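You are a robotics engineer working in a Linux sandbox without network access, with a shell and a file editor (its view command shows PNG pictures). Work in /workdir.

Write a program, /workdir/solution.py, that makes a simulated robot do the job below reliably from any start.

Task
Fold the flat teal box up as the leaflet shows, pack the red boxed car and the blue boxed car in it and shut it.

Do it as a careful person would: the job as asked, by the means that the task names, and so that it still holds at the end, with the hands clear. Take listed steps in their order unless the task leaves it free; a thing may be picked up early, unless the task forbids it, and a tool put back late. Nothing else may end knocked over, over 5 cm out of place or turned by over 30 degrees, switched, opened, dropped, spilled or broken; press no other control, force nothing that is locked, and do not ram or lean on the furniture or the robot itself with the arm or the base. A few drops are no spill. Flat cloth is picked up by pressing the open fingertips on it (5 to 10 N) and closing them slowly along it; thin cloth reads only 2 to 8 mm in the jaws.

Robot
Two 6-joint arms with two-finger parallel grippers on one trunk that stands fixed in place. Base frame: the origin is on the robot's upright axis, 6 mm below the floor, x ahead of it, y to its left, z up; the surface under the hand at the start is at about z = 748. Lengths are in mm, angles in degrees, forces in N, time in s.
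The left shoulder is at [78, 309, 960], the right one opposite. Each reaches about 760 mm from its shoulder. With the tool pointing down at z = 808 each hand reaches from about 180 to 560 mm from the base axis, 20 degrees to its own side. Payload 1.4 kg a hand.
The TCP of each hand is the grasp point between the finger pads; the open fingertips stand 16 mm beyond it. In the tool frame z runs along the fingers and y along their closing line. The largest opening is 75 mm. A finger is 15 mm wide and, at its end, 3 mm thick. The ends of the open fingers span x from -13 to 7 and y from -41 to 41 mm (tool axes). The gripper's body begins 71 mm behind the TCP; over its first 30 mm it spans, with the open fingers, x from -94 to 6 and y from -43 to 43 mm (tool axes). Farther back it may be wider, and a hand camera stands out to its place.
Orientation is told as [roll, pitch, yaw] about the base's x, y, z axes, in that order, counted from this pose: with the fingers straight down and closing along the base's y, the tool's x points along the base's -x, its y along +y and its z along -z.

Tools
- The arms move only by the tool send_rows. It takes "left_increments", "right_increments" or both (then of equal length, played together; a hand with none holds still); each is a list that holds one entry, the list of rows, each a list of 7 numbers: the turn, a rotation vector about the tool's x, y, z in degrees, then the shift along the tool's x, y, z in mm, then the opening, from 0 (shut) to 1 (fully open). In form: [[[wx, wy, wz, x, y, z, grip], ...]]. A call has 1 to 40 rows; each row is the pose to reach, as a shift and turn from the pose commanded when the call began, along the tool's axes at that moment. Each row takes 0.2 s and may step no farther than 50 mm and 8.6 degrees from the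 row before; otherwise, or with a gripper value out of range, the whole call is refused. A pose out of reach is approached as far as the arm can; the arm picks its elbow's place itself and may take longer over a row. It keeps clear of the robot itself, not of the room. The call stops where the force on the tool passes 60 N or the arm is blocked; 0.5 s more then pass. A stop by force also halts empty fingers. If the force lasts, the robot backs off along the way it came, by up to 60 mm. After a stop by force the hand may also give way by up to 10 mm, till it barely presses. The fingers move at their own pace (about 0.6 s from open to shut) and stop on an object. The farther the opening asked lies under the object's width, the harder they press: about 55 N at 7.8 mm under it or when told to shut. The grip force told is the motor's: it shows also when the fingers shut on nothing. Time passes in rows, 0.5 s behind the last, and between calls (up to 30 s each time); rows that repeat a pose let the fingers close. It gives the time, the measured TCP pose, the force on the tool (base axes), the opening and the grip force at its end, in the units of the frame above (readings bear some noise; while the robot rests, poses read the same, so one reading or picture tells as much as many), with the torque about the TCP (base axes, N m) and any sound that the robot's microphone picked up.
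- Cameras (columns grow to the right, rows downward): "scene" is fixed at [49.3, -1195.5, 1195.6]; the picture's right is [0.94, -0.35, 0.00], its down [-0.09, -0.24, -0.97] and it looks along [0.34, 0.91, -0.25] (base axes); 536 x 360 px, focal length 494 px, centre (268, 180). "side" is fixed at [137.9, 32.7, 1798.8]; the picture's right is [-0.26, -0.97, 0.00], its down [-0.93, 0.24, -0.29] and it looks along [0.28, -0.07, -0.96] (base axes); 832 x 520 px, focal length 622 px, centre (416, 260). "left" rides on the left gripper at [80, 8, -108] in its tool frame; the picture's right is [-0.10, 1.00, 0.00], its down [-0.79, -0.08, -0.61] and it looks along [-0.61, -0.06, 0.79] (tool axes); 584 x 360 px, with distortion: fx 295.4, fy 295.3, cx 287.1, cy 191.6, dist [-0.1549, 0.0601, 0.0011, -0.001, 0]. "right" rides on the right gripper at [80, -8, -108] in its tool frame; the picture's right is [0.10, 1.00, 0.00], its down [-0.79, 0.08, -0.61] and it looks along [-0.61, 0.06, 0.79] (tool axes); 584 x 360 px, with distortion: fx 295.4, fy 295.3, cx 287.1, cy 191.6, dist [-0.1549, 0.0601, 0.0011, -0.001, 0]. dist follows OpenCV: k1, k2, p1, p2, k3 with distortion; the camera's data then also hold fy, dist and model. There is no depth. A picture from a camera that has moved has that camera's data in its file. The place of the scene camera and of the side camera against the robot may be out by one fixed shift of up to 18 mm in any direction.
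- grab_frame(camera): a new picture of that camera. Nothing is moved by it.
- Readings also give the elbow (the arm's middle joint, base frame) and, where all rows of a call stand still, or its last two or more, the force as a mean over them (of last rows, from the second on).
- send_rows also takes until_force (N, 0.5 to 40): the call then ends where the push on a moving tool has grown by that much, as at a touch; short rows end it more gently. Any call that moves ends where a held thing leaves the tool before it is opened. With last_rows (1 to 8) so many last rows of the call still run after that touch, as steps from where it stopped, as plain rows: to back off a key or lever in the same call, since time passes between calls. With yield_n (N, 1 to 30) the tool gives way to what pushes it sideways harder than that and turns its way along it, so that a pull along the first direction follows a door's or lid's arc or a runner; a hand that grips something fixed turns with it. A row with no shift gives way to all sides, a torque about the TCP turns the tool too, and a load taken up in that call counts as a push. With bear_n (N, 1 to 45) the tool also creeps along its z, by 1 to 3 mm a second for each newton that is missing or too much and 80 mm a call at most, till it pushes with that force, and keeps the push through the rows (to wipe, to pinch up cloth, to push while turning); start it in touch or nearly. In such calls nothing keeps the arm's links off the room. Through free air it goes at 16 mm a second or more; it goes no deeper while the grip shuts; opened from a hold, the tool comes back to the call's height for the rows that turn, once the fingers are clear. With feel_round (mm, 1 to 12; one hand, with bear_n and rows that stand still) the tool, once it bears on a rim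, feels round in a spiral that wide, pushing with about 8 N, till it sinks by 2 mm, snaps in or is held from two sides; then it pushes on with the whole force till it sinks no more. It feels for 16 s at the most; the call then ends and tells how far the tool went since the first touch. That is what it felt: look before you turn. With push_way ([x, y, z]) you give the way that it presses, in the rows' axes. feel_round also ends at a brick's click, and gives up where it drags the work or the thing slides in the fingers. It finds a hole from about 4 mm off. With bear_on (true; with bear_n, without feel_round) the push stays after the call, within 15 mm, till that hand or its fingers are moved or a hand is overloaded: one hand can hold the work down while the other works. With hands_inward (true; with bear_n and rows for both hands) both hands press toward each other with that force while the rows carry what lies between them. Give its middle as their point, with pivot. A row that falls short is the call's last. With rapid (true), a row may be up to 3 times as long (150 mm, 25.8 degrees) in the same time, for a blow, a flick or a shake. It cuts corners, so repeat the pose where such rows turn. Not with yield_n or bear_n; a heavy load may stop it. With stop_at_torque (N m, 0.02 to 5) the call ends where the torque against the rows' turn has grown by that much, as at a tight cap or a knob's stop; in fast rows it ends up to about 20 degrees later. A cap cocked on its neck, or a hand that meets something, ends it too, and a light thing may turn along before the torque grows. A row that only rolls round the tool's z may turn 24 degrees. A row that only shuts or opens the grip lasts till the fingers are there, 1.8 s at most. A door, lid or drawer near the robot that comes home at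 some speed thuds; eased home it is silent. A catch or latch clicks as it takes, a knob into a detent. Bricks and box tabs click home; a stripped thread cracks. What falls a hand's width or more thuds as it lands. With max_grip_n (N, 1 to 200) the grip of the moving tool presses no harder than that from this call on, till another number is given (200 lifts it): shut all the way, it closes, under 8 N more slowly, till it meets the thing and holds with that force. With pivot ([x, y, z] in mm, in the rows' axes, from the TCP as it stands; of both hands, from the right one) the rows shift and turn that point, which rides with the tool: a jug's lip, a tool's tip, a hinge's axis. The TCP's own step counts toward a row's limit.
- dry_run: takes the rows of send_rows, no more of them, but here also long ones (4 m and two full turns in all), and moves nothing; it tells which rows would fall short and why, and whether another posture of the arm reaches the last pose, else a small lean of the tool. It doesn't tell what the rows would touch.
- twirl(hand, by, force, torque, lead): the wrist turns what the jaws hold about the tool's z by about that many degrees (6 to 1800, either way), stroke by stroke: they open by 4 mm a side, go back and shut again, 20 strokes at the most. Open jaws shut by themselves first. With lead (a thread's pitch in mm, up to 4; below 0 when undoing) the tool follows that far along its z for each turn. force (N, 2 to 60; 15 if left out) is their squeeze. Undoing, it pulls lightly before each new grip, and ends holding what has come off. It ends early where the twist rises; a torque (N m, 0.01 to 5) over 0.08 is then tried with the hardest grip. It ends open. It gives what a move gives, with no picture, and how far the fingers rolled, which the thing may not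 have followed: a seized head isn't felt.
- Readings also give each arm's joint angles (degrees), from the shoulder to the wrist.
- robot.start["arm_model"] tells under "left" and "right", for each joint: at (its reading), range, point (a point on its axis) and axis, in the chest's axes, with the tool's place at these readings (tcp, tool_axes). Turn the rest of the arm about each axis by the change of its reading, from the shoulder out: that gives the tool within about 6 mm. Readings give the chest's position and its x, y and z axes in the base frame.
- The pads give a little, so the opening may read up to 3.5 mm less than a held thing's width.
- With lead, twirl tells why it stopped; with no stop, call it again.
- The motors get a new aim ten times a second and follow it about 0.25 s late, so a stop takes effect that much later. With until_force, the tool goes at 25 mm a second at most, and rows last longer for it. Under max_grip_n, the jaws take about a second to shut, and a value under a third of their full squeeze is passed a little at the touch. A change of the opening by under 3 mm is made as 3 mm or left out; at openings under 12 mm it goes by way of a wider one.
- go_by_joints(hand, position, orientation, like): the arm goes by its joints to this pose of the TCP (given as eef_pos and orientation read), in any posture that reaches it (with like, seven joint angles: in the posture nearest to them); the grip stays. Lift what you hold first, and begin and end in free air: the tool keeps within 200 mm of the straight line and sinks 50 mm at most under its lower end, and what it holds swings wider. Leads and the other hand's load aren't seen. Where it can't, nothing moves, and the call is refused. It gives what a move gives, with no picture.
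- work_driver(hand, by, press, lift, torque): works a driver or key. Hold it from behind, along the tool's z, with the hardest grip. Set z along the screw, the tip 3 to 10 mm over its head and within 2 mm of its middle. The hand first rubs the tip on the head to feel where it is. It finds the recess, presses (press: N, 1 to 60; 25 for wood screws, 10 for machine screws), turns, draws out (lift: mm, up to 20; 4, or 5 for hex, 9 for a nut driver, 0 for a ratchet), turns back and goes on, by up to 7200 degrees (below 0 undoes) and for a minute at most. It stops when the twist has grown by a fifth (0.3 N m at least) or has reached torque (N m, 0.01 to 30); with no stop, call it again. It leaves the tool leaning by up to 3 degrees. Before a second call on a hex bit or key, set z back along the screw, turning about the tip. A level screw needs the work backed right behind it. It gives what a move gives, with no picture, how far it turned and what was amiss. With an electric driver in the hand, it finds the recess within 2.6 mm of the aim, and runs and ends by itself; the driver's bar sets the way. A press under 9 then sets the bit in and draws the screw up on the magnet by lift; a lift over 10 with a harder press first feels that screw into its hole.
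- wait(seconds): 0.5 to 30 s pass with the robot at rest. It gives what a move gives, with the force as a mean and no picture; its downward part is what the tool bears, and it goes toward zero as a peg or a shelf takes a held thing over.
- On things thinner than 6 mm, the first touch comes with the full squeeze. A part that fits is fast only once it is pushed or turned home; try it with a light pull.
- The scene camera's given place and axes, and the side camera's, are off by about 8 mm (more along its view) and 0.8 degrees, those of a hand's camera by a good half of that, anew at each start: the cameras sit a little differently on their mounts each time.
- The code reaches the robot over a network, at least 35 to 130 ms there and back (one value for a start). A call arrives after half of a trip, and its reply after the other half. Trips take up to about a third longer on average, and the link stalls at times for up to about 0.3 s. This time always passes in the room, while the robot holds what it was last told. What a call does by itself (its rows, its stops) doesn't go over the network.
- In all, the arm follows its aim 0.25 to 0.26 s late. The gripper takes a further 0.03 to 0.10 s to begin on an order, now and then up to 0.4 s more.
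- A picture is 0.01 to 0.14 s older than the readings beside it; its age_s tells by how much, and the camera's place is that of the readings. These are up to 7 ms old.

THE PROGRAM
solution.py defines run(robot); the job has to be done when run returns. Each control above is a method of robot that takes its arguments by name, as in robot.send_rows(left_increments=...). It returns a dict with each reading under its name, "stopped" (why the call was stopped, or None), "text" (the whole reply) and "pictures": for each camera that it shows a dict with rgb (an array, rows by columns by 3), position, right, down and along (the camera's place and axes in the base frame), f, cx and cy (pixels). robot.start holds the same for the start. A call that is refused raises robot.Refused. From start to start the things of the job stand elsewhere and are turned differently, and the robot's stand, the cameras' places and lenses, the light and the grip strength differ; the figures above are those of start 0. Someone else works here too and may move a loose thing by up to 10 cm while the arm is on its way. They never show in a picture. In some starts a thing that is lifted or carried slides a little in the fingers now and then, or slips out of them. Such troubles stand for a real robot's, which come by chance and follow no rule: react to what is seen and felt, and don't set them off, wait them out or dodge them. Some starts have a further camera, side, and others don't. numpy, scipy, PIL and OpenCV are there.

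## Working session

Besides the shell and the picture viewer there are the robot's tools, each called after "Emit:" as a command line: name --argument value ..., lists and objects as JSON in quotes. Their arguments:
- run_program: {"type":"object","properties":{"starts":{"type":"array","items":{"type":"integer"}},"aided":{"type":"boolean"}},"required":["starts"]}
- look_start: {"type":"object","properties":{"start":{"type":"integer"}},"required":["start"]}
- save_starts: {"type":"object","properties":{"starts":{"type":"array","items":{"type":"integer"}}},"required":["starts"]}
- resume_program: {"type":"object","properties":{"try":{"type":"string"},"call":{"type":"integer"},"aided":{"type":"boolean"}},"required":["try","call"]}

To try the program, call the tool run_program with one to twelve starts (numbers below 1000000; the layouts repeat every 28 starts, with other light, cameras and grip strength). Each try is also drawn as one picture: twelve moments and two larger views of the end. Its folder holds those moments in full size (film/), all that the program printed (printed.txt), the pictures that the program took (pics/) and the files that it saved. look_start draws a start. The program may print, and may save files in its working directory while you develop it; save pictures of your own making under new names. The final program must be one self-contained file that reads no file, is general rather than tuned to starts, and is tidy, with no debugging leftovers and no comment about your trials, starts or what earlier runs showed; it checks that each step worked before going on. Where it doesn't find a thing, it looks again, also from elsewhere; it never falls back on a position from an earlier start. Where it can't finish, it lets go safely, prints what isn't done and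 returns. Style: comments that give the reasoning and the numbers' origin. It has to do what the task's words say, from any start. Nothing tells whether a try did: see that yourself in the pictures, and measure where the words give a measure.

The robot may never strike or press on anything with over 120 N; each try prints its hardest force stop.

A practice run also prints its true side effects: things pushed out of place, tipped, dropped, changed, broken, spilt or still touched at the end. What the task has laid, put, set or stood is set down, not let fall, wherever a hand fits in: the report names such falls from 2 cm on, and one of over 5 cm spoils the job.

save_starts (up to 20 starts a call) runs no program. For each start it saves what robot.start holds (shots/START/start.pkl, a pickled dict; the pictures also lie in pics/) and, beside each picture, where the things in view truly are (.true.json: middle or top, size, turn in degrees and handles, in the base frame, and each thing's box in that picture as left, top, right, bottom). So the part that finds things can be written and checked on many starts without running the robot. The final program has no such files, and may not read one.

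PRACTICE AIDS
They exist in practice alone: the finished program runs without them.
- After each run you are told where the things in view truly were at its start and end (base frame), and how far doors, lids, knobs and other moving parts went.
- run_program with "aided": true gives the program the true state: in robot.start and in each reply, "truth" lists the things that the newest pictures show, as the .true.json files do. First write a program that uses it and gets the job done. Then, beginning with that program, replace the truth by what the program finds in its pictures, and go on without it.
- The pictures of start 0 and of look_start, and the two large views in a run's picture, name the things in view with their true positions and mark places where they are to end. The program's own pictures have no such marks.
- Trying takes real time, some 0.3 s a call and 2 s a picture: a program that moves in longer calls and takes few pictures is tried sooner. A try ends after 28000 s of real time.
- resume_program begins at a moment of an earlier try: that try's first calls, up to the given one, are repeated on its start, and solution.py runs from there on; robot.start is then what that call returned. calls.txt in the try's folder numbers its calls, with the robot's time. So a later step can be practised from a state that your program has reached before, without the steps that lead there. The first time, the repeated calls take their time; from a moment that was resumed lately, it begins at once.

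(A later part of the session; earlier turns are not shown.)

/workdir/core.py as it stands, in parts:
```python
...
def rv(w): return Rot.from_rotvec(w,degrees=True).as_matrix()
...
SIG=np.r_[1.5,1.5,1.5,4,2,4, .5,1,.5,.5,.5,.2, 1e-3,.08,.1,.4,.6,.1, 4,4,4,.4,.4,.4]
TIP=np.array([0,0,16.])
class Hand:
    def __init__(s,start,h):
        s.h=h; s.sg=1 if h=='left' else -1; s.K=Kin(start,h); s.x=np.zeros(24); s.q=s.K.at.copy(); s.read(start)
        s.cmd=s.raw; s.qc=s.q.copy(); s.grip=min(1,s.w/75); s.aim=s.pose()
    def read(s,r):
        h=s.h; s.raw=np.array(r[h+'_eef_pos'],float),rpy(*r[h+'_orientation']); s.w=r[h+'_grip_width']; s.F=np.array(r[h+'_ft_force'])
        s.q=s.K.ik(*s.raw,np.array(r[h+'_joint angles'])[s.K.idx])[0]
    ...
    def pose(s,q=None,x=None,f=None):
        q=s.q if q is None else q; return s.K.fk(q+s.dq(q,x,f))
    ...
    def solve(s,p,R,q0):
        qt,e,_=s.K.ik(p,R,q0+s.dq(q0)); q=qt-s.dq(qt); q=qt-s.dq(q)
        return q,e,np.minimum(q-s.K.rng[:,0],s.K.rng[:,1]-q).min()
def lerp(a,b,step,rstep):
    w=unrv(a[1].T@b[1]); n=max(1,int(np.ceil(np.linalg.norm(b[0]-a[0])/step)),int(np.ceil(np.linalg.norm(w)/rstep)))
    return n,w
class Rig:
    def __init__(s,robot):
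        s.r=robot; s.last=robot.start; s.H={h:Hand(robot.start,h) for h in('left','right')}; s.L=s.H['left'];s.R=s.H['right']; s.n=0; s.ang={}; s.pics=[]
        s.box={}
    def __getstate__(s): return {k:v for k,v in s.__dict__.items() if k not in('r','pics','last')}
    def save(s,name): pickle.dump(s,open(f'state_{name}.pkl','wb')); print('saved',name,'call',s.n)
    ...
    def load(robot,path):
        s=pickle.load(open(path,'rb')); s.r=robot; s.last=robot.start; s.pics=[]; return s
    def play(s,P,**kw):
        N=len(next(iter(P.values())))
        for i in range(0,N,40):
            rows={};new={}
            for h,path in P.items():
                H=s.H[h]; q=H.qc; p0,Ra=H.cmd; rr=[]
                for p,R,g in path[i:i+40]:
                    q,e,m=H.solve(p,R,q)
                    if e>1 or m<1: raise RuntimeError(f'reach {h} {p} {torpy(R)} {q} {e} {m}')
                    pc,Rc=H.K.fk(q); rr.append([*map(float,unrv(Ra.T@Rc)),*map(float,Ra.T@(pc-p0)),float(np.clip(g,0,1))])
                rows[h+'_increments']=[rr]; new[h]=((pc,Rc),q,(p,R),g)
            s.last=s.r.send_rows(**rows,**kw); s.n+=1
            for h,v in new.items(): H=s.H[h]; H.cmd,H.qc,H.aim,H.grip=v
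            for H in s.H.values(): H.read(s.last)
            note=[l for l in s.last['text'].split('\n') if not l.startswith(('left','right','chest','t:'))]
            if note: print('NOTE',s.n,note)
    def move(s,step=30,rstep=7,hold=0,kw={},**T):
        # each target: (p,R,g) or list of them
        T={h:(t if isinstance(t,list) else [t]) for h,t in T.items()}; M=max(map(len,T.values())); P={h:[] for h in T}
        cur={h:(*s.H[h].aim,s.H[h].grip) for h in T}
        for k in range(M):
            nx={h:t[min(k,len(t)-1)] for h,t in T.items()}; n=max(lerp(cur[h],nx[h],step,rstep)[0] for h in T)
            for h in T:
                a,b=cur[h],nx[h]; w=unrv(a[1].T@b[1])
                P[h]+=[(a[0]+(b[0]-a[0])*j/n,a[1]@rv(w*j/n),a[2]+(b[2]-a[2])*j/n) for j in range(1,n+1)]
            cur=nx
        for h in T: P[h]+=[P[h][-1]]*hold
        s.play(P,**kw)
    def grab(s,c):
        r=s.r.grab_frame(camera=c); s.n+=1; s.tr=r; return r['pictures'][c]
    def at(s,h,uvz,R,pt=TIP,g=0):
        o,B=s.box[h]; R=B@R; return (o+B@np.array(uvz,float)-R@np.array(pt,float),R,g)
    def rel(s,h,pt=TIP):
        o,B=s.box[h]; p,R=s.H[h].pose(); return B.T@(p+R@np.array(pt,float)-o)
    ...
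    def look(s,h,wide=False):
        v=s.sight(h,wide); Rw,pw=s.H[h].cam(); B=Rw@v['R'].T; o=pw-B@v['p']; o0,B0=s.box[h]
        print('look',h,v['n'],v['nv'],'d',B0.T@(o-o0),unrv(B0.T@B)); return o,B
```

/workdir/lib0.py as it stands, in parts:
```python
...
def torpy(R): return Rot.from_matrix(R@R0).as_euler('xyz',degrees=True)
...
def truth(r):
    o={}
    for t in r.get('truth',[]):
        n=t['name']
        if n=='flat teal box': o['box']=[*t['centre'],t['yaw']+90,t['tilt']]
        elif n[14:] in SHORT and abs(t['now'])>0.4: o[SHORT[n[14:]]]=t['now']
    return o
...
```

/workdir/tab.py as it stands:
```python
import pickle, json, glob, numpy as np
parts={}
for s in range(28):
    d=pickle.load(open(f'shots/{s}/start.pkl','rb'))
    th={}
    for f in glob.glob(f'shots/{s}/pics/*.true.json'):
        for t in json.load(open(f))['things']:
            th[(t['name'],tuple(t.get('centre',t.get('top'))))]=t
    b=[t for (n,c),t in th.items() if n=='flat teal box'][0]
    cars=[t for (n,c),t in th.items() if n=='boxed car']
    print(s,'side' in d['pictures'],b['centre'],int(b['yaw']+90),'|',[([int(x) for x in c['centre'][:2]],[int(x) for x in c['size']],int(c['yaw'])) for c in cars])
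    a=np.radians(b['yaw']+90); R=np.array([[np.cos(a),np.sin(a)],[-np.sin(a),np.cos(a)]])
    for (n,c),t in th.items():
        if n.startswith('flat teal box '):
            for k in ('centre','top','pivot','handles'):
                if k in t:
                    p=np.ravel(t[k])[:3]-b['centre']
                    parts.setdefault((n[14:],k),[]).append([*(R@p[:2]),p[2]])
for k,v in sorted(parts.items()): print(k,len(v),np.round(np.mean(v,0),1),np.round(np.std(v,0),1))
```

View /workdir/start0/pics/000_side.png

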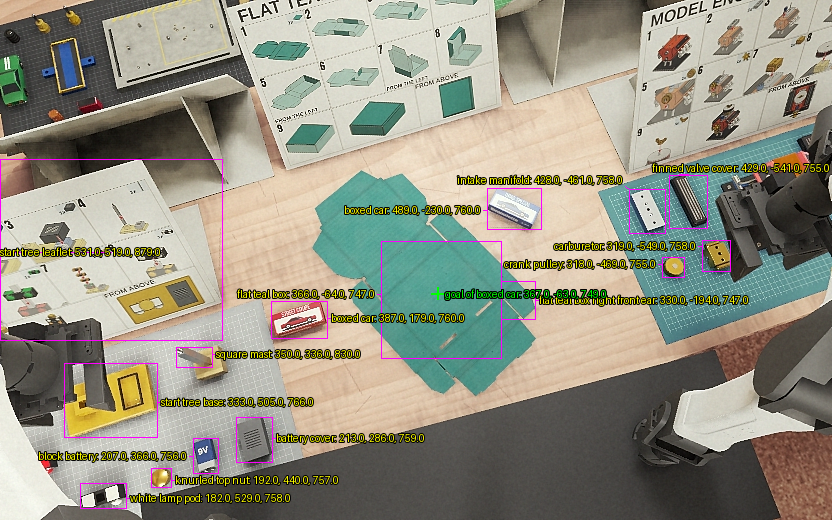

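View /workdir/start0/pics/000_scene.png

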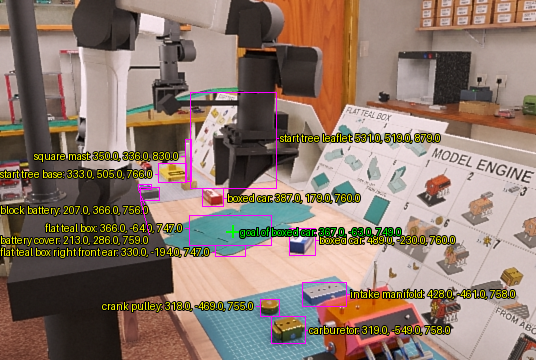

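```bash
cd /workdir && python3 tab.py; ls runs runs/011_start6 runs/011_start6/*; cat runs/011_start6/printed.txt
```

```text
0 True [366.0, -64.0, 747.0] 28 | [([387, 179], [85, 35, 27], -87), ([489, -230], [85, 35, 27], -131)]
1 True [365.0, 24.0, 739.0] -16 | [([324, 232], [83, 35, 26], -9), ([481, -252], [83, 35, 26], -96)]
2 True [280.0, 84.0, 733.0] 16 | [([374, 375], [86, 36, 30], -167), ([282, -123], [86, 36, 30], -169)]
3 True [362.0, 52.0, 741.0] 17 | [([386, 266], [83, 35, 30], -136), ([335, -150], [83, 35, 30], 76)]
4 True [339.0, 36.0, 736.0] 29 | [([287, 291], [91, 38, 28], -170), ([424, -173], [91, 38, 28], -78)]
5 True [419.0, -65.0, 744.0] -15 | [([456, 181], [93, 39, 26], -36), ([394, -236], [93, 39, 26], -73)]
6 True [438.0, -33.0, 737.0] 7 | [([379, 178], [79, 33, 29], -63), ([303, -311], [79, 33, 29], -69)]
7 True [393.0, -36.0, 733.0] -36 | [([394, 193], [91, 38, 28], 61), ([303, -206], [91, 38, 28], 164)]
8 True [438.0, 54.0, 739.0] 16 | [([377, 239], [80, 34, 30], 134), ([518, -223], [80, 34, 30], -34)]
9 True [420.0, 21.0, 739.0] 15 | [([446, 237], [81, 34, 27], 171), ([377, -180], [81, 34, 27], 25)]
10 True [437.0, 51.0, 733.0] 21 | [([372, 260], [89, 37, 30], 45), ([398, -154], [89, 37, 30], -94)]
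11 True [431.0, 50.0, 746.0] 13 | [([522, 270], [91, 38, 28], 51), ([559, -209], [91, 38, 28], 80)]
12 True [339.0, -14.0, 735.0] -33 | [([435, 141], [83, 35, 27], 158), ([397, -258], [83, 35, 27], -84)]
13 True [307.0, -11.0, 739.0] 25 | [([397, 241], [82, 34, 29], 119), ([343, -238], [82, 34, 29], 57)]
14 True [494.0, -13.0, 741.0] -76 | [([502, 323], [90, 38, 28], -118), ([311, -27], [90, 38, 28], 141)]
15 True [441.0, 126.0, 743.0] 8 | [([302, 301], [87, 37, 28], -27), ([479, -92], [87, 37, 28], 3)]
16 True [316.0, -48.0, 736.0] -14 | [([474, 129], [93, 39, 26], -169), ([332, -304], [93, 39, 26], 126)]
17 True [339.0, -50.0, 749.0] 6 | [([398, 164], [82, 34, 27], 133), ([265, -247], [82, 34, 27], 58)]
18 True [418.0, 56.0, 733.0] 0 | [([300, 221], [86, 36, 28], 164), ([359, -219], [86, 36, 28], 114)]
19 True [308.0, 77.0, 742.0] 4 | [([415, 380], [93, 39, 30], 46), ([313, -111], [93, 39, 30], 173)]
20 True [401.0, -14.0, 742.0] -8 | [([461, 234], [89, 37, 30], 92), ([426, -188], [89, 37, 30], 161)]
21 True [359.0, 41.0, 740.0] 33 | [([333, 281], [82, 34, 28], -123), ([581, -139], [82, 34, 28], -36)]
22 True [336.0, -84.0, 751.0] 3 | [([271, 186], [81, 34, 26], -84), ([258, -304], [81, 34, 26], 173)]
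23 True [390.0, 33.0, 739.0] 30 | [([359, 291], [93, 39, 27], -158), ([378, -188], [93, 39, 27], -164)]
24 True [347.0, -73.0, 743.0] -17 | [([331, 243], [92, 38, 27], 18), ([345, -285], [92, 38, 27], -118)]
25 True [298.0, 83.0, 738.0] -12 | [([300, 368], [87, 36, 26], -48), ([362, -146], [87, 36, 26], 77)]
26 True [357.0, -22.0, 745.0] 28 | [([457, 216], [91, 38, 30], -52), ([463, -257], [91, 38, 30], -145)]
27 True [352.0, 36.0, 745.0] -19 | [([465, 217], [82, 34, 30], -138), ([365, -216], [82, 34, 30], 68)]
('back wall', 'centre') 22 [90.8 -0.   0. ] [0.4 0.5 0. ]
('back wall', 'pivot') 22 [69.2  0.   0. ] [0.3 0.5 0. ]
('front wall', 'centre') 22 [-90.8  -0.1   0. ] [0.3 0.6 0. ]
('front wall', 'pivot') 22 [-69.  -0.   0.] [0.4 0.6 0. ]
('inner wall', 'centre') 18 [-140.1   -0.3    0. ] [0.4 0.7 0. ]
('inner wall', 'handles') 18 [-1.531e+02 -1.000e-01  0.000e+00] [0.4 0.7 0. ]
('inner wall', 'pivot') 18 [-1.188e+02 -1.000e-01  0.000e+00] [0.4 0.7 0. ]
('inside', 'top') 28 [1.7 0.  1.6] [0.5 0.4 0.5]
('left back ear', 'centre') 18 [90.1 97.9  0. ] [0.6 0.4 0. ]
('left back ear', 'handles') 18 [108.3  89.1   0. ] [0.5 0.6 0. ]
('left back ear', 'pivot') 18 [65.6 98.8  0. ] [0.4 0.3 0. ]
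('left front ear', 'centre') 20 [-92.7  98.    0. ] [0.5 0.7 0. ]
('left front ear', 'handles') 20 [-113.7   89.1    0. ] [0.4 0.7 0. ]
('left front ear', 'pivot') 20 [-65.6  98.8   0. ] [0.5 0.5 0. ]
('left lid wing', 'centre') 8 [179.2  87.8   0. ] [0.5 0.7 0. ]
('left lid wing', 'handles') 8 [188.8  98.8   0. ] [0.6 0.9 0. ]
('left lid wing', 'pivot') 8 [176.3  71.8   0. ] [0.3 0.9 0. ]
('left side', 'centre') 19 [-0.1 98.1  0. ] [0.6 0.3 0. ]
('left side', 'pivot') 19 [-0.1 76.5  0. ] [0.4 0.4 0. ]
('lid', 'centre') 8 [176.4  -0.3   0. ] [0.3 0.7 0. ]
('lid', 'pivot') 8 [ 1.121e+02 -1.000e-01  0.000e+00] [0.3 0.4 0. ]
('lid flap', 'centre') 1 [256.8   0.9   0. ] [0. 0. 0.]
('lid flap', 'handles') 1 [267.3   1.4   0. ] [0. 0. 0.]
('lid flap', 'pivot') 1 [239.4   1.1   0. ] [0. 0. 0.]
('right back ear', 'centre') 14 [ 90.2 -97.9   0. ] [0.6 0.4 0. ]
('right back ear', 'handles') 14 [108.4 -93.7   0. ] [0.6 0.5 0. ]
('right back ear', 'pivot') 14 [ 65.7 -98.9   0. ] [0.6 0.3 0. ]
('right front ear', 'centre') 18 [-92.6 -98.1   0. ] [0.6 0.6 0. ]
('right front ear', 'handles') 18 [-113.5  -93.9    0. ] [0.6 0.7 0. ]
('right front ear', 'pivot') 18 [-65.5 -98.9   0. ] [0.6 0.5 0. ]
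('right lid wing', 'centre') 9 [179.1 -88.1   0. ] [0.5 0.8 0. ]
('right lid wing', 'handles') 9 [188.7 -98.9   0. ] [0.5 0.9 0. ]
('right lid wing', 'pivot') 9 [176.3 -71.9   0. ] [0.6 0.8 0. ]
('right side', 'centre') 15 [  0.2 -98.4   0. ] [0.5 0.3 0. ]
('right side', 'pivot') 15 [  0.2 -76.5   0. ] [0.6 0.3 0. ]
('wall top', 'centre') 19 [-1.156e+02 -1.000e-01  0.000e+00] [0.5 0.6 0. ]
('wall top', 'pivot') 19 [-1.119e+02 -1.000e-01  0.000e+00] [0.5 0.7 0. ]
runs/011_start6/calls.txt
runs/011_start6/film.png
runs/011_start6/printed.txt
runs/011_start6/solution.py

runs:
003_start0
004_start0
005_start6
006_start6
007_start20
007_start6
008_start6
009_start6
010_start6
011_start6

runs/011_start6:
calls.txt
film
film.png
pics
printed.txt
solution.py

runs/011_start6/film:
00_53s.png
01_58s.png
02_58s.png
03_63s.png
04_63s.png
05_68s.png
06_68s.png
07_73s.png
08_73s.png
09_76s.png
10_76s.png
11_78s.png

runs/011_start6/pics:
071_right.json
071_right.png
072_scene.json
072_scene.png
hold [  3.6 -51.8   1.2] [-3.3  3.5  8.5] [443.0, -40.0] {}
--- 15 35
down [   0.7 -127.8    0.1] [-2.  -0.4  1.9] [443.0, -40.0] {}
push [  -0.1 -122.6    0.1] [ 4.  -7.   3.3] [443.0, -40.0] {}
z4 [  -0.1 -122.8    0.3] [10.2 -4.9 -3.1] [443.0, -40.0] {}
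z10 [  -0.2 -122.8    0.3] [ 1.6 -5.9 -1.5] [443.0, -40.0] {}
z16 [  -0.2 -122.7    3. ] [ 2.  -7.5 -2.3] [443.0, -40.0] {'RS': 3.8}
z22 [  -0.4 -122.4    6.5] [ 0.3 -7.1 -2.9] [443.0, -40.0] {'RS': 8.0}
z28 [ -2.1 -82.6  21.6] [ 1.6 -0.3 -1.1] [443.0, -39.0] {}
z34 [ -0.4 -80.   29.1] [-4.5 -1.7  0.2] [443.0, -39.0] {}
z40 [ -0.2 -77.7  33.1] [ 0.1 -0.2 -2.1] [443.0, -39.0] {}
back [  -1.5 -135.9   27. ] [4.3 1.7 1. ] [443.0, -39.0] {}
```

```bash
cd /workdir && python3 - <<'E'
import json
d=json.load(open('shots/6/pics/000_side.true.json')) if 0 else None
import glob
f=glob.glob('shots/6/pics/*side*.true.json')[0]
d=json.load(open(f))
d=d if isinstance(d,list) else d.get('things',d)
for t in d:
    if 'teal' in t['name'] or 'car' in t['name']: print(t)
E
python3 - <<'E'
import re
s=open('/workdir/core.py').read()
s=s.replace("            for H in s.H.values(): H.read(s.last)\n","            for H in s.H.values(): H.read(s.last)\n            with open('log.pkl','ab') as f: pickle.dump({h:(H.qc,H.q,H.F,s.last[h+'_torque'],H.w,s.last['t']) for h,H in s.H.items()},f)\n")
open('/workdir/core.py','w').write(s)
E
cat > solution.py <<'E'
import sys; sys.path.insert(0,'/workdir')
from core import *
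def run(robot):
    b=Rig.load(robot,'/workdir/runs/009_start6/state_cal.pkl')
    b.grab('side')
    def T(tag,w): 
        t=truth(b.last); H=b.R; w=H.w; print(tag,b.rel('right',(0,w/2,16)),b.rel('right',(0,-w/2,16)),H.F,w,b.last['right_finger_force'],t.pop('box',[0,0])[:2],t)
    W=58; pin=(0,W/2,16)
    b.move(right=b.at('right',(0,-70,60),rpy(0,0,0),pin,W/75),hold=2)
    b.move(right=b.at('right',(0,-70,10),rpy(4,0,0),pin,W/75),step=10,hold=2); T('above',W)
    b.move(right=b.at('right',(0,-70,-25),rpy(4,0,0),pin,W/75),step=4,hold=2); T('down',W)
    b.move(right=b.at('right',(0,-70,-25),rpy(4,0,0),pin,0),hold=8,kw=dict(max_grip_n=7)); T('shut',W)
    pin=(0,b.R.w/2,16); v=b.rel('right',pin)[1]
    for a in (2,6,10,15,20,30,40,50):
        b.move(right=b.at('right',(0,v,-25),rpy(-a,0,0),pin,0),rstep=2); T(f'a{a}',W)
    b.grab('right'); b.grab('scene');b.grab('side')
    b.move(right=b.at('right',(0,v,-25),rpy(-a,0,0),pin,.9),hold=5); T('open',W)
    b.move(right=b.at('right',(0,v+30,40),rpy(-a,0,0),pin,.9),hold=5); T('away',W)
    b.last=robot.wait(seconds=10); T('later',W)
E
```

```text
{'name': 'flat teal box', 'centre': [438.0, -33.0, 737.0], 'size': [153.0, 138.0, 3.0], 'yaw': -83.0, 'tilt': 0, 'foot_top_z': [735.0, 738.0], 'box': [395, 198, 477, 271]}
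{'name': 'boxed car', 'centre': [379.0, 178.0, 750.0], 'size': [79.0, 33.0, 29.0], 'yaw': -63.0, 'tilt': 0, 'foot_top_z': [735.0, 765.0], 'box': [314, 215, 354, 239]}
{'name': 'flat teal box inside', 'top': [440.0, -33.0, 738.0], 'size': [126.0, 101.0], 'yaw': -83.0}
{'name': 'boxed car', 'centre': [303.0, -311.0, 751.0], 'size': [79.0, 33.0, 29.0], 'yaw': -69.0, 'tilt': 1, 'foot_top_z': [735.0, 766.0], 'box': [525, 323, 569, 343]}
{'name': 'carburetor', 'centre': [279.0, -494.0, 747.0], 'size': [29.0, 45.0, 21.0], 'yaw': -96.0, 'tilt': 0, 'foot_top_z': [737.0, 758.0], 'box': [621, 361, 644, 387]}
```

Emit:
resume_program --try "009_start6" --call 27 --aided true

```text
start 6: the program crashed; ended at 63 s after 11 calls; force stops 0; side effects: car box right side is still touched; picture: runs/012_start6/film.png
truly, at the start (base frame, mm): flat teal box middle [438.0, -33.0, 737.0], turned -83.0 degrees; boxed car middle [379.0, 178.0, 750.0], turned -63.0 degrees; flat teal box inside top [440.0, -33.0, 738.0], turned -83.0 degrees; boxed car middle [303.0, -311.0, 751.0], turned -69.0 degrees; carburetor middle [279.0, -494.0, 747.0], turned -96.0 degrees; block battery middle [338.0, 425.0, 745.0], turned -96.0 degrees; knurled top nut middle [337.0, 501.0, 746.0], turned 174.0 degrees; battery cover middle [329.0, 346.0, 747.0], turned -96.0 degrees; crank pulley middle [293.0, -415.0, 744.0], turned -96.0 degrees; square mast middle [473.0, 370.0, 815.0], turned -96.0 degrees; white lamp pod middle [344.0, 591.0, 747.0], turned -96.0 degrees; finned valve cover middle [388.0, -506.0, 745.0], turned -96.0 degrees; intake manifold middle [402.0, -427.0, 746.0], turned -96.0 degrees; start tree base middle [487.0, 539.0, 754.0], turned -96.0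 degrees; model engine leaflet middle [551.0, -656.0, 868.0], turned -96.0 degrees
truly, at the end (base frame, mm): flat teal box middle [441.0, -43.0, 741.0], turned -83.0 degrees; boxed car middle [379.0, 178.0, 750.0], turned -63.0 degrees; flat teal box inside top [442.0, -43.0, 743.0], turned -83.0 degrees; boxed car middle [303.0, -311.0, 751.0], turned -69.0 degrees; flat teal box right side middle [453.0, -140.0, 737.0], turned to 3.7 degrees (shut 90.0, open 0.0); flat teal box right back ear middle [542.0, -128.0, 737.0], turned to 0.0 degrees (shut 90.0, open 0.0); flat teal box right front ear middle [361.0, -152.0, 737.0], turned to 0.0 degrees (shut 90.0, open 0.0); flat teal box back wall middle [531.0, -31.0, 742.0], turned to 1.2 degrees (shut 90.0, open 0.0); flat teal box front wall middle [350.0, -55.0, 741.0], turned to 0.2 degrees (shut 90.0, open 0.0); flat teal box wall top middle [326.0, -58.0, 741.0], turned to -0.0 degrees (shut 90.0, open 0.0); flat teal box inner wall middle [302.0, -61.0, 742.0], turned to 0.0 degrees (shut 90.0, open 0.0); flat teal box right lid wing middle [629.0, -107.0, 738.0], turned to 0.1 degrees (shut 90.0, open 0.0); flat teal box left side middle [428.0, 54.0, 747.0], turned to 0.0 degrees (shut 90.0, open 0.0); flat teal box lid middle [615.0, -20.0, 743.0], turned to -0.0 degrees (shut 90.0, open 0.0); flat teal box left back ear middle [517.0, 66.0, 747.0], turned to 0.0 degrees (shut 90.0, open 0.0); flat teal box left front ear middle [336.0, 42.0, 747.0], turned to -0.0 degrees (shut 90.0, open 0.0)
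truly, parts that move: flat teal box right front ear turns from 90 (shut) to 0 (open) degrees: -0 at the start, -0 to -0 on the way, 0 at the end; flat teal box right side turns from 90 (shut) to 0 (open) degrees: 0 at the start, 0 to 21.8 on the way, 3.7 at the end; flat teal box inner wall turns from 90 (shut) to 0 (open) degrees: 0 at the start, 0 to 0 on the way, 0 at the end; flat teal box left front ear turns from 90 (shut) to 0 (open) degrees: -0 at the start, -0 to -0 on the way, -0 at the end; flat teal box wall top turns from 90 (shut) to 0 (open) degrees: -0 at the start, -0 to -0 on the way, -0 at the end; flat teal box front wall turns from 90 (shut) to 0 (open) degrees: -0 at the start, -0 to 0.2 on the way, 0.2 at the end; flat teal box left side turns from 90 (shut) to 0 (open) degrees: 0 at the start, 0 to 0 on the way, 0 at the end; flat teal box back wall turns from 90 (shut) to 0 (open) degrees: -0 at the start, -0 to 1.2 on the way, 1.2 at the end
above [  1.6 -70.8  13.6] [   1.4 -127.8   10. ] [0.6 0.3 1.5] 57.1 0.1 [438.0, -33.0] {}
down [  1.7 -70.6   2. ] [   1.5 -127.6   -1.7] [-3.7 -0.6  9.9] 57.1 0.1 [438.0, -33.0] {}
shut [  1.4 -81.1   1.1] [   1.3 -121.5   -1.4] [-2.  -3.2  9.4] 40.5 6.2 [438.0, -36.0] {}
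a2 [  1.6 -81.    0.9] [   1.6 -121.5    1.5] [-4.8 -2.8  8.6] 40.5 5.8 [438.0, -36.0] {'RS': 3.9}
a6 [  1.5 -81.3   1.2] [   1.5 -121.5    4.5] [-3.8 -2.7  9.8] 40.3 5.0 [438.0, -36.0] {'RS': 7.7}
a10 [  1.7 -81.4   1.2] [   1.9 -121.2    7.4] [-11.2  -5.6  10. ] 40.3 5.7 [438.0, -36.0] {'RS': 11.6}
a15 [  2.  -81.1   1.9] [   2.1 -120.1   11.7] [ 2.6 -0.2  9.6] 40.3 4.9 [438.0, -36.0] {'RS': 16.7}
a20 [  2.3 -84.    2.5] [   2.5 -120.    15.3] [-12.1  -7.8   9.3] 38.2 10.8 [438.0, -35.0] {'RS': 21.8}
a30 [ -0.8 -96.8   5.1] [  -0.8 -100.2    7.2] [-12.4  -6.5   8. ] 4.0 0.1 [441.0, -43.0] {'RS': 3.7, 'BW': 1.2}
Traceback (most recent call last):
  File "solution.py", line 15, in run
    b.move(right=b.at('right',(0,v,-25),rpy(-a,0,0),pin,0),rstep=2); T(f'a{a}',W)
    ~~~~~~^^^^^^^^^^^^^^^^^^^^^^^^^^^^^^^^^^^^^^^^^^^^^^^^^^^^^^^^^
  File "/workdir/core.py", line 75, in move
    s.play(P,**kw)
    ~~~~~~^^^^^^^^
  File "/workdir/core.py", line 55, in play
    if e>1 or m<1: raise RuntimeError(f'reach {h} {p} {torpy(R)} {q} {e} {m}')
                   ^^^^^^^^^^^^^^^^^^^^^^^^^^^^^^^^^^^^^^^^^^^^^^^^^^^^^^^^^^^
RuntimeError: reach right [ 465.4 -125.9  733.1] [-33.3   0.    6.4] [ 32.4  88.5  20.3  89.9 119.5  29. ] 0.016972447424838024 -1.9494043031734947
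```

```bash
cd /workdir && python3 - <<'E'
from core import *
d=pickle.load(open('shots/6/start.pkl','rb'))
K=Kin(d,'right'); print(K.rng.T); print(K.pt); print(K.ax.round(2),K.at,K.tcp)
K=Kin(d,'left'); print(K.rng.T)
L=[]
f=open('runs/012_start6/log.pkl','rb')
while 1:
    try: L.append(pickle.load(f))
    except EOFError: break
K=Kin(d,'right')
np.set_printoptions(precision=2,suppress=True)
for l in L:
    qc,q,F,M,w,t=l['right']; J=K.jac(q); J[:3]/=1000
    print(t,qc-q,J.T@np.r_[F,M])
E
```

```text
[[-148.  -88.    2.  -88.    2. -118.]
 [ 173.  118.  175.   88.  178.  118.]]
[[  60.  -299.9  919.1]
 [  75.5 -312.5  960. ]
 [  92.1 -325.9 1223.1]
 [ 285.8 -483.  1260.3]
 [ 317.4 -508.6 1186.9]
 [ 286.9 -484.3 1151. ]]
[[ 0.   0.   1. ]
 [ 0.6  0.8  0. ]
 [ 0.6  0.8  0. ]
 [ 0.6  0.8  0. ]
 [-0.8  0.6 -0. ]
 [ 0.  -0.  -1. ]] [-39.    4.6  90.7  83.9  90.6 -38.8] [ 243.5 -486.4 1019.8]
[[-148.  -88.    2.  -88.    2. -118.]
 [ 173.  118.  175.   88.  178.  118.]]
41.5 [-0.07 -0.41  1.68 -1.02 -0.25 -0.  ] [ 0.43 -0.17 -0.15 -0.06 -0.14  0.07]
43.7 [-0.04  0.06  0.85 -0.93 -0.35 -0.16] [-0.03 -0.68 -0.43 -0.02  0.03  0.07]
46.5 [-0.07  2.9   1.04 -3.88 -0.37 -0.19] [ 0.35 -3.35 -0.61  1.29 -0.04  0.04]
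53.6 [ 0.16  3.02  0.71 -3.7  -0.39  0.14] [-0.99 -3.2  -0.67  1.18  0.16 -0.05]
55.0 [ 0.47  2.92  0.48 -3.04  1.14  0.55] [-0.29 -2.48  0.21  1.67 -0.2  -0.15]
56.0 [ 0.53  2.95  0.48 -3.06  1.2   0.63] [-0.45 -3.17 -0.33  1.55 -0.21 -0.15]
57.0 [ 0.51  2.94  0.5  -2.98  1.13  0.75] [-0.4  -1.89  1.96  3.24 -0.04 -0.16]
58.2 [ 0.34  3.01  0.48 -2.94  0.76  0.72] [-0.51 -4.68 -2.63 -0.15  0.1  -0.1 ]
59.6 [ 0.5   2.08  2.18 -4.32  0.53  0.74] [-1.18 -1.33  2.3   3.64  0.05 -0.21]
62.6 [-0.26  1.54  1.33 -3.39 -0.4   0.5 ] [-0.47 -0.66  2.08  3.55  0.1  -0.16]
```

```bash
cd /workdir && cat > solution.py <<'E'
import sys; sys.path.insert(0,'/workdir')
from core import *
def run(robot):
    b=Rig.load(robot,'/workdir/runs/009_start6/state_cal.pkl')
    b.grab('side'); D=[]
    def T(tag): 
        t=truth(b.last); H=b.R; w=H.w; print(tag,b.rel('right',(0,w/2,16)),b.rel('right',(0,-w/2,16)),H.F,w,t.pop('box',[0,0]),t)
    def rec():
        r=robot.wait(seconds=3); b.n+=1; b.R.read(r); D.append((b.R.qc.copy(),b.R.q.copy(),r['right_ft_force'],r['right_torque']))
    R=rpy(0,0,0)
    b.move(right=b.at('right',(0,0,60),R,TIP,1),hold=2); rec()
    b.move(right=b.at('right',(0,0,10),R,TIP,1),step=10); rec()
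    for z in(-10,-25,-45):
        b.move(right=b.at('right',(0,0,z),R,TIP,1),step=5); rec()
    for du,dv,r_ in((6,0,(0,0,0)),(-6,0,(0,0,0)),(0,8,(0,0,0)),(0,-8,(0,0,0)),(0,0,(4,0,0)),(0,0,(-4,0,0)),(0,0,(0,0,2)),(0,0,(0,0,-2)),(0,0,(0,4,0)),(0,0,(0,-4,0))):
        b.move(right=b.at('right',(du,dv,-45),rpy(*r_),TIP,1),step=5); rec()
    b.move(right=b.at('right',(0,0,-15),R,TIP,1),step=5); rec(); T('pressed')
    pickle.dump(D,open('K.pkl','wb'))
    b.move(right=b.at('right',(-60,20,-15),rpy(0,0,-4),TIP,1),step=8); rec(); T('drag')
    b.move(right=b.at('right',(-120,40,-15),rpy(0,0,-7),TIP,1),step=8); rec(); T('drag')
    p,Rr=b.R.pose(); b.move(right=(p+[0,0,5],Rr,1),step=8); b.move(right=(p+[0,0,90],Rr,1),hold=2); T('up')
    o,B=b.box['right']; b.box['right']=(np.r_[(p+Rr@TIP)[:2],o[2]],B@rv([0,0,-7]))
    b.box['right']=b.box['left']=b.look('right',True)
    b.box['right']=b.box['left']=b.look('right')
    print(b.box['right']); b.save('near')
E
```

```text
(no output)
```

Emit:
resume_program --try "009_start6" --call 27 --aided true

```text
start 6: the program ran to its end; ended at 131 s after 41 calls; force stops 0; side effects: none; picture: runs/013_start6/film.png
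truly, at the start (base frame, mm): flat teal box middle [438.0, -33.0, 737.0], turned -83.0 degrees; boxed car middle [379.0, 178.0, 750.0], turned -63.0 degrees; flat teal box inside top [440.0, -33.0, 738.0], turned -83.0 degrees; boxed car middle [303.0, -311.0, 751.0], turned -69.0 degrees; carburetor middle [279.0, -494.0, 747.0], turned -96.0 degrees; block battery middle [338.0, 425.0, 745.0], turned -96.0 degrees; knurled top nut middle [337.0, 501.0, 746.0], turned 174.0 degrees; battery cover middle [329.0, 346.0, 747.0], turned -96.0 degrees; crank pulley middle [293.0, -415.0, 744.0], turned -96.0 degrees; square mast middle [473.0, 370.0, 815.0], turned -96.0 degrees; white lamp pod middle [344.0, 591.0, 747.0], turned -96.0 degrees; finned valve cover middle [388.0, -506.0, 745.0], turned -96.0 degrees; intake manifold middle [402.0, -427.0, 746.0], turned -96.0 degrees; start tree base middle [487.0, 539.0, 754.0], turned -96.0 degrees; model engine leaflet middle [551.0, -656.0, 868.0], turned -96.0 degrees
truly, at the end (base frame, mm): flat teal box middle [358.0, -5.0, 737.0], turned -90.0 degrees; boxed car middle [379.0, 178.0, 750.0], turned -63.0 degrees; flat teal box inside top [360.0, -5.0, 738.0], turned -90.0 degrees; boxed car middle [303.0, -311.0, 751.0], turned -69.0 degrees; flat teal box front wall middle [268.0, -5.0, 737.0], turned to 0.0 degrees (shut 90.0, open 0.0); flat teal box left side middle [358.0, 93.0, 737.0], turned to 0.0 degrees (shut 90.0, open 0.0); flat teal box back wall middle [449.0, -5.0, 737.0], turned to -0.0 degrees (shut 90.0, open 0.0); flat teal box right side middle [359.0, -104.0, 737.0], turned to 0.0 degrees (shut 90.0, open 0.0); flat teal box wall top middle [243.0, -5.0, 737.0], turned to 0.0 degrees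 (shut 90.0, open 0.0); flat teal box left front ear middle [266.0, 93.0, 737.0], turned to 0.0 degrees (shut 90.0, open 0.0); flat teal box right front ear middle [266.0, -103.0, 737.0], turned to 0.0 degrees (shut 90.0, open 0.0); flat teal box inner wall middle [218.0, -5.0, 737.0], turned to 0.0 degrees (shut 90.0, open 0.0); flat teal box left back ear middle [449.0, 93.0, 737.0], turned to 0.1 degrees (shut 90.0, open 0.0); flat teal box right back ear middle [449.0, -103.0, 737.0], turned to 0.1 degrees (shut 90.0, open 0.0); flat teal box lid middle [535.0, -5.0, 737.0], turned to 0.0 degrees (shut 90.0, open 0.0); battery cover middle [329.0, 346.0, 747.0], turned -96.0 degrees
truly, parts that move: flat teal box right front ear turns from 90 (shut) to 0 (open) degrees: -0 at the start, -0 to -0 on the way, 0 at the end; flat teal box right side turns from 90 (shut) to 0 (open) degrees: 0 at the start, 0 to 0 on the way, 0 at the end; flat teal box inner wall turns from 90 (shut) to 0 (open) degrees: 0 at the start, 0 to 0 on the way, 0 at the end; flat teal box left front ear turns from 90 (shut) to 0 (open) degrees: -0 at the start, -0 to -0 on the way, 0 at the end; flat teal box wall top turns from 90 (shut) to 0 (open) degrees: -0 at the start, -0 to -0 on the way, 0 at the end; flat teal box front wall turns from 90 (shut) to 0 (open) degrees: -0 at the start, -0 to -0 on the way, 0 at the end; flat teal box back wall turns from 90 (shut) to 0 (open) degrees: -0 at the start, -0 to -0 on the way, -0 at the end; flat teal box left side turns from 90 (shut) to 0 (open) degrees: 0 at the start, 0 to 0 on the way, 0 at the end
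pressed [ 4.2 36.8  2.1] [  4.2 -38.1   2. ] [-0.1 -0.3  5.9] 74.9 [438.0, -33.0, 737.0, 7.0, 0] {}
drag [-25.1  54.1   3. ] [-29.7 -20.9   2.8] [6.  0.5 4.3] 75.1 [411.0, -22.0, 737.0, 4.0, 0] {}
drag [-77.   78.6   4.9] [-85.8   4.    3. ] [5.6 0.1 6.2] 75.1 [360.0, -5.0, 737.0, 0.0, 0] {}
up [-76.8  76.7  89.5] [-85.6   2.2  87.9] [-0.1 -0.9 -0.5] 75.1 [358.0, -5.0, 737.0, 0.0, 0] {}
look right 166 166 d [ 6.1 -3.2  0.8] [0.1 0.1 0.2]
look right 166 166 d [0. 0. 0.] [-0.  0. -0.]
(array([376. ,  -8.6, 734.5]), array([[ 1.,  0.,  0.],
       [-0.,  1., -0.],
       [-0.,  0.,  1.]]))
saved near call 68
```

```bash
cd /workdir && tail -3 runs/013_start6/calls.txt | cut -c1-200; python3 - <<'E'
from core import *
d=pickle.load(open('shots/6/start.pkl','rb')); K=Kin(d,'right')
np.set_printoptions(precision=2,suppress=True)
D=pickle.load(open('runs/013_start6/K.pkl','rb')); X=[];Y=[]
for qc,q,F,M in D:
    J=K.jac(q); J[:3]/=1000; t=-J.T@np.r_[F,M]; print(qc-q,t,np.array(F)); X.append(np.radians(qc-q));Y.append(t)
X=np.array(X);Y=np.array(Y)
for j in range(6): print(j,np.polyfit(X[:,j],Y[:,j],1))
E
```

```text
66 130.9 s send_rows
67 130.9 s grab_frame
68 131.1 s grab_frame
[-0.03  0.19  1.04 -0.18 -0.17 -0.1 ] [-0.16  0.07 -0.49 -0.71  0.    0.1 ] [-2.6 -1.5  1. ]
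[ 0.15  0.05  0.68 -0.6  -0.21 -0.01] [-0.17  0.11 -0.2  -0.34  0.07 -0.02] [-1.2 -0.3  0.8]
[ 0.13  0.82  1.21 -1.87 -0.12  0.17] [-0.03  1.01 -0.65 -1.46  0.07  0.12] [-4.8 -3.2  4.6]
[ 0.08  2.06  2.15 -4.24 -0.04  0.12] [-0.25  2.15 -0.39 -1.98  0.33  0.1 ] [-5.7 -3.2  7.9]
[ 0.11  4.17  2.26 -6.65  0.04  0.16] [ 0.23  5.71  1.33 -2.2   0.13  0.13] [-4.4 -3.6 15.6]
[ 0.08  4.08  2.22 -7.9   0.65  0.07] [ 0.02  5.68  1.24 -2.38  0.29  0.1 ] [-5.2 -3.5 15.7]
[ 0.32  4.25  2.46 -5.84 -0.23  0.34] [-0.07  7.1   3.73 -0.11 -0.16 -0.05] [ 2.6  1.9 14.9]
[ 0.67  4.27  2.09 -7.29 -0.06  0.83] [ 0.86  5.11  1.09 -2.12  0.2   0.23] [-3.8 -4.9 14.1]
[-0.28  4.26  2.33 -6.01  0.33 -0.44] [-0.54  6.53  2.91 -0.79 -0.   -0.11] [ 0.   1.5 14.9]
[-0.06  4.71  1.94 -6.7  -1.06 -0.3 ] [ 0.33  7.13  3.24 -0.76 -0.27 -0.07] [ 1.  -0.1 16.2]
[ 0.67  4.56  1.69 -6.37  2.22  0.88] [ 1.12  5.62  1.65 -1.72  0.24  0.22] [-2.5 -4.6 14.3]
[ 0.12  4.41  1.86 -6.24  0.08 -0.44] [ 0.02  5.52  1.81 -1.46 -0.2  -0.  ] [-2.4 -1.6 13.9]
[ 0.01  4.44  1.9  -5.88 -0.15  1.94] [ 0.15  6.5   2.65 -1.09 -0.06  0.28] [ 0.  -1.  15.3]
[-0.07  5.4  -0.04 -5.51  0.17  0.17] [-0.35  5.38  1.51 -1.93  0.22  0.04] [-3.8 -1.7 14.1]
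[ 0.2   4.31  2.42 -6.72  0.11  0.34] [ 0.3   7.33  3.43 -0.66 -0.24  0.02] [ 1.1  0.  16.7]
[ 0.14  1.82  0.46 -1.44 -0.32  0.17] [ 0.06  2.62  1.13 -0.3   0.11  0.05] [-0.1 -0.3  5.9]
0 [82.1  -0.11]
1 [78.42 -0.  ]
2 [51.6 -0. ]
3 [ 8.18 -0.54]
4 [7.81 0.04]
5 [8.63 0.03]
```

```bash
cd /workdir && python3 - <<'E'
s=open('/workdir/core.py').read()
s=s.replace("s.aim=s.pose()\n","s.aim=s.pose(); s.W=np.zeros(6); s.bias=np.zeros(6)\n")
s=s.replace("""                for p,R,g in path[i:i+40]:
                    q,e,m=H.solve(p,R,q)
                    if e>1 or m<1: raise RuntimeError(f'reach {h} {p} {torpy(R)} {q} {e} {m}')
                    pc,Rc=H.K.fk(q);""","""                for p,R,g,W in path[i:i+40]:
                    q,e,m=H.solve(p,R,q); q=q+np.degrees(H.K.jac(q).T@W/1000/KJ)+H.bias; m=np.minimum(q-H.K.rng[:,0],H.K.rng[:,1]-q).min()
                    if e>1 or m<1: raise RuntimeError(f'reach {h} {p} {torpy(R)} {q} {e} {m}')
                    pc,Rc=H.K.fk(q);""")
s=s.replace("new[h]=((pc,Rc),q,(p,R),g)","new[h]=((pc,Rc),q,(p,R),g,W)").replace("H.cmd,H.qc,H.aim,H.grip=v","H.cmd,H.qc,H.aim,H.grip,H.W=v")
s=s.replace("T={h:(t if isinstance(t,list) else [t]) for h,t in T.items()};","T={h:[(*w,np.zeros(6))[:4] for w in (t if isinstance(t,list) else [t])] for h,t in T.items()};")
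s=s.replace("cur={h:(*s.H[h].aim,s.H[h].grip) for h in T}","cur={h:(*s.H[h].aim,s.H[h].grip,s.H[h].W) for h in T}")
s=s.replace("a[2]+(b[2]-a[2])*j/n) for j","a[2]+(b[2]-a[2])*j/n,a[3]+(b[3]-a[3])*j/n) for j")
s=s.replace("int(np.ceil(np.linalg.norm(w)/rstep)))\n","int(np.ceil(np.linalg.norm(w)/rstep)),int(np.ceil(np.linalg.norm(a[3][:3]-b[3][:3])/2.5)))\n")
s=s.replace("""pt=TIP,g=0):
        o,B=s.box[h]; R=B@R; return (o+B@np.array(uvz,float)-R@np.array(pt,float),R,g)""","""pt=TIP,g=0,F=(0,0,0)):
        o,B=s.box[h]; R=B@R; r=R@np.array(pt,float); F=B@np.array(F,float); return (o+B@np.array(uvz,float)-r,R,g,np.r_[F,np.cross(r,F)])
    def force(s,h):
        H=s.H[h]; return s.box[h][1].T@np.linalg.solve(H.K.jac(H.q).T,1000*KJ*np.radians(H.qc-H.bias-H.q))[:3]
    def learn(s,h,k=1): H=s.H[h]; H.bias=H.bias+k*(H.qc-H.q-H.bias)""")
s=s.replace("TIP=np.array([0,0,16.])","TIP=np.array([0,0,16.]); KJ=np.array([80,80,80,10,10,10.])")
s=s.replace("s.pics=[]; return s","s.pics=[]\n        for H in s.H.values(): H.__dict__.setdefault('W',np.zeros(6)); H.__dict__.setdefault('bias',np.zeros(6))\n        return s")
open('/workdir/core.py','w').write(s)
E
cat > solution.py <<'E'
import sys; sys.path.insert(0,'/workdir')
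from core import *
def run(robot):
    b=Rig.load(robot,'/workdir/runs/013_start6/state_near.pkl')
    b.grab('side')
    def T(tag): 
        t=truth(b.last); H=b.R; w=H.w; print(tag,b.rel('right',(0,w/2,16)),b.rel('right',(0,-w/2,16)),b.force('right'),w,b.last['right_finger_force'],t.pop('box',[0,0])[:2],t)
    d=16; L=43.5; v0=-76.5+d
    def geo(phi):
        a,z=d+L*np.cos(np.radians(phi)),L*np.sin(np.radians(phi))-3.5
        return np.degrees(np.arctan2(z,a)),np.hypot(a,z)
    def P(phi,g,z=3,F=12,extra=0):
        al,w=geo(phi); return b.at('right',(0,v0,z),rpy(-al,0,0),(0,(w+extra)/2,16),(w+extra)/75 if g else 0,(0,0,-F))
    for top in (20,35,50):
        b.move(right=P(0,1,40,0,8),hold=2,kw=dict(max_grip_n=7))
        b.move(right=P(0,1,12,0,8),step=10,hold=2); b.learn('right'); b.move(right=P(0,1,12,0,8),hold=1);  T('above')
        b.move(right=[P(0,1,3,0,8),P(0,1,3,12,8)],step=4,hold=2); T('down')
        cur=truth(b.last).get('RS',0)
        b.move(right=P(cur,1,3,12,8),rstep=3)
        b.move(right=[P(cur,1,3,12,e) for e in(5,2,-1,-4)]+[P(cur,0)],hold=3); T('shut')
        for a in np.linspace(cur,top,4)[1:]:
            b.move(right=P(a,0),rstep=2); T(f'a{a:.0f}')
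        b.move(right=P(top,1,extra=14),hold=3); T('open')
        b.move(right=P(top,1,F=0,extra=14)); b.move(right=P(top,1,z=40,F=0,extra=14)); T('away')
    b.last=robot.wait(seconds=20); T('later')
E
```

```text
(no output)
```

Emit:
resume_program --try "013_start6" --call 68 --aided true

```text
start 6: the program crashed; ended at 188 s after 36 calls; force stops 0; side effects: car box is still touched; picture: runs/014_start6/film.png
truly, at the start (base frame, mm): flat teal box middle [438.0, -33.0, 737.0], turned -83.0 degrees; boxed car middle [379.0, 178.0, 750.0], turned -63.0 degrees; flat teal box inside top [440.0, -33.0, 738.0], turned -83.0 degrees; boxed car middle [303.0, -311.0, 751.0], turned -69.0 degrees; carburetor middle [279.0, -494.0, 747.0], turned -96.0 degrees; block battery middle [338.0, 425.0, 745.0], turned -96.0 degrees; knurled top nut middle [337.0, 501.0, 746.0], turned 174.0 degrees; battery cover middle [329.0, 346.0, 747.0], turned -96.0 degrees; crank pulley middle [293.0, -415.0, 744.0], turned -96.0 degrees; square mast middle [473.0, 370.0, 815.0], turned -96.0 degrees; white lamp pod middle [344.0, 591.0, 747.0], turned -96.0 degrees; finned valve cover middle [388.0, -506.0, 745.0], turned -96.0 degrees; intake manifold middle [402.0, -427.0, 746.0], turned -96.0 degrees; start tree base middle [487.0, 539.0, 754.0], turned -96.0 degrees; model engine leaflet middle [551.0, -656.0, 868.0], turned -96.0 degrees
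truly, at the end (base frame, mm): flat teal box middle [361.0, -6.0, 737.0], turned -90.0 degrees; boxed car middle [379.0, 178.0, 750.0], turned -63.0 degrees; flat teal box inside top [363.0, -6.0, 738.0], turned -90.0 degrees; boxed car middle [303.0, -311.0, 751.0], turned -69.0 degrees; flat teal box right side middle [362.0, -104.0, 742.0], turned to 12.8 degrees (shut 90.0, open 0.0); flat teal box right back ear middle [452.0, -103.0, 742.0], turned to 0.1 degrees (shut 90.0, open 0.0); flat teal box right front ear middle [269.0, -104.0, 741.0], turned to -0.0 degrees (shut 90.0, open 0.0); flat teal box front wall middle [270.0, -7.0, 737.0], turned to 0.0 degrees (shut 90.0, open 0.0); flat teal box back wall middle [452.0, -5.0, 737.0], turned to -0.0 degrees (shut 90.0, open 0.0); flat teal box wall top middle [245.0, -7.0, 737.0], turned to -0.0 degrees (shut 90.0, open 0.0); flat teal box inner wall middle [221.0, -7.0, 737.0], turned to -0.0 degrees (shut 90.0, open 0.0); flat teal box right lid wing middle [541.0, -93.0, 737.0], turned to 0.1 degrees (shut 90.0, open 0.0); flat teal box left side middle [360.0, 92.0, 737.0], turned to 0.1 degrees (shut 90.0, open 0.0); flat teal box lid middle [537.0, -5.0, 737.0], turned to 0.0 degrees (shut 90.0, open 0.0); flat teal box left back ear middle [450.0, 92.0, 737.0], turned to 0.0 degrees (shut 90.0, open 0.0); flat teal box left front ear middle [267.0, 91.0, 737.0], turned to 0.0 degrees (shut 90.0, open 0.0)
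truly, parts that move: flat teal box right front ear turns from 90 (shut) to 0 (open) degrees: -0 at the start, -0 to -0 on the way, -0 at the end; flat teal box right side turns from 90 (shut) to 0 (open) degrees: 0 at the start, 0 to 23.9 on the way, 12.8 at the end; flat teal box inner wall turns from 90 (shut) to 0 (open) degrees: 0 at the start, 0 to 0 on the way, -0 at the end; flat teal box left front ear turns from 90 (shut) to 0 (open) degrees: -0 at the start, -0 to 0.1 on the way, 0 at the end; flat teal box wall top turns from 90 (shut) to 0 (open) degrees: -0 at the start, -0 to -0 on the way, -0 at the end; flat teal box front wall turns from 90 (shut) to 0 (open) degrees: -0 at the start, -0 to 0.1 on the way, 0 at the end; flat teal box back wall turns from 90 (shut) to 0 (open) degrees: -0 at the start, -0 to -0 on the way, -0 at the end; flat teal box left side turns from 90 (shut) to 0 (open) degrees: 0 at the start, 0 to 0.1 on the way, 0.1 at the end
] [  -1.6 -133.1   47.9] [1.1 0.4 3. ] 72.4 0.0 [359.0, -8.0] {'RS': 1.8}
above [ -1.8 -60.5   9.9] [  -1.6 -128.8    5.8] [0.9 0.5 1.1] 68.4 0.0 [359.0, -8.0] {'RS': 1.8}
down [  0.4 -62.9   1.4] [   0.2 -131.1   -1.5] [  2.2   0.7 -11.9] 68.2 0.1 [359.0, -8.0] {'RS': 1.8}
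shut [ -0.4 -65.    0.5] [  -0.5 -124.2   -1.4] [  0.8   2.5 -11. ] 59.2 9.6 [358.0, -10.0] {'RS': 2.2}
a13 [ -0.8 -64.5   0.9] [  -0.8 -123.2    6.5] [  7.4   8.1 -11.5] 58.9 7.1 [358.0, -10.0] {'RS': 11.4}
a24 [ -0.2 -65.3   1.5] [  -0.3 -119.7   15. ] [  6.    7.5 -11.7] 56.0 10.1 [359.0, -9.0] {'RS': 22.7}
a35 [  2.1 -69.9   2. ] [   1.7 -101.8   14.5] [  2.7   4.6 -10.4] 34.2 0.1 [360.0, -7.0] {'RS': 10.9}
open [  0.8 -68.6   1.9] [   0.8 -132.3   29.8] [  5.    6.8 -11.8] 69.5 0.0 [360.0, -8.0] {'RS': 10.9}
away [  1.5 -65.6  34.1] [   1.6 -130.2   61.2] [4.1 6.4 2.6] 70.0 0.0 [360.0, -8.0] {'RS': 10.9}
above [ -0.1 -60.5  10.7] [  -0.2 -127.4    6.5] [0.1 0.3 0.8] 67.0 0.0 [360.0, -8.0] {'RS': 10.9}
down [  1.4 -63.6   0.6] [   1.  -130.4   -1.7] [ -1.2  -1.6 -11.4] 66.8 0.0 [360.0, -8.0] {'RS': 10.9}
shut [  0.6 -63.4   1. ] [   0.2 -122.4    6. ] [ -1.4   0.6 -11.1] 59.2 9.8 [360.0, -9.0] {'RS': 11.2}
a24 [  0.7 -63.    1.3] [   0.4 -119.7   15.1] [  7.    8.  -11.7] 58.3 4.0 [360.0, -9.0] {'RS': 23.9}
a37 [  2.  -67.3   1.9] [   1.6 -104.5   18.4] [ -4.3  -3.3 -10.3] 40.7 0.1 [361.0, -3.0] {'RS': 12.8}
a50 [  4.  -72.7   2.9] [  3.7 -81.2   8.3] [-7.5 -6.5 -8.2] 10.1 0.0 [361.0, -7.0] {'RS': 12.8}
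open [  3.6 -72.1   2.2] [   3.6 -125.1   41.9] [-16.3 -14.2  -9.9] 66.2 0.0 [362.0, -7.0] {'RS': 12.8}
Traceback (most recent call last):
  File "solution.py", line 24, in run
    b.move(right=P(top,1,F=0,extra=14)); b.move(right=P(top,1,z=40,F=0,extra=14)); T('away')
                                         ~~~~~~^^^^^^^^^^^^^^^^^^^^^^^^^^^^^^^^^^
  File "/workdir/core.py", line 77, in move
    s.play(P,**kw)
    ~~~~~~^^^^^^^^
  File "/workdir/core.py", line 57, in play
    if e>1 or m<1: raise RuntimeError(f'reach {h} {p} {torpy(R)} {q} {e} {m}')
                   ^^^^^^^^^^^^^^^^^^^^^^^^^^^^^^^^^^^^^^^^^^^^^^^^^^^^^^^^^^^
RuntimeError: reach right [375.5 -88.1 806.4] [-34.    0.1  -0.4] [ 41.1  64.3  54.5  88.5 114.6  45.8] 0.00498609497309277 -0.47894164352261726
```

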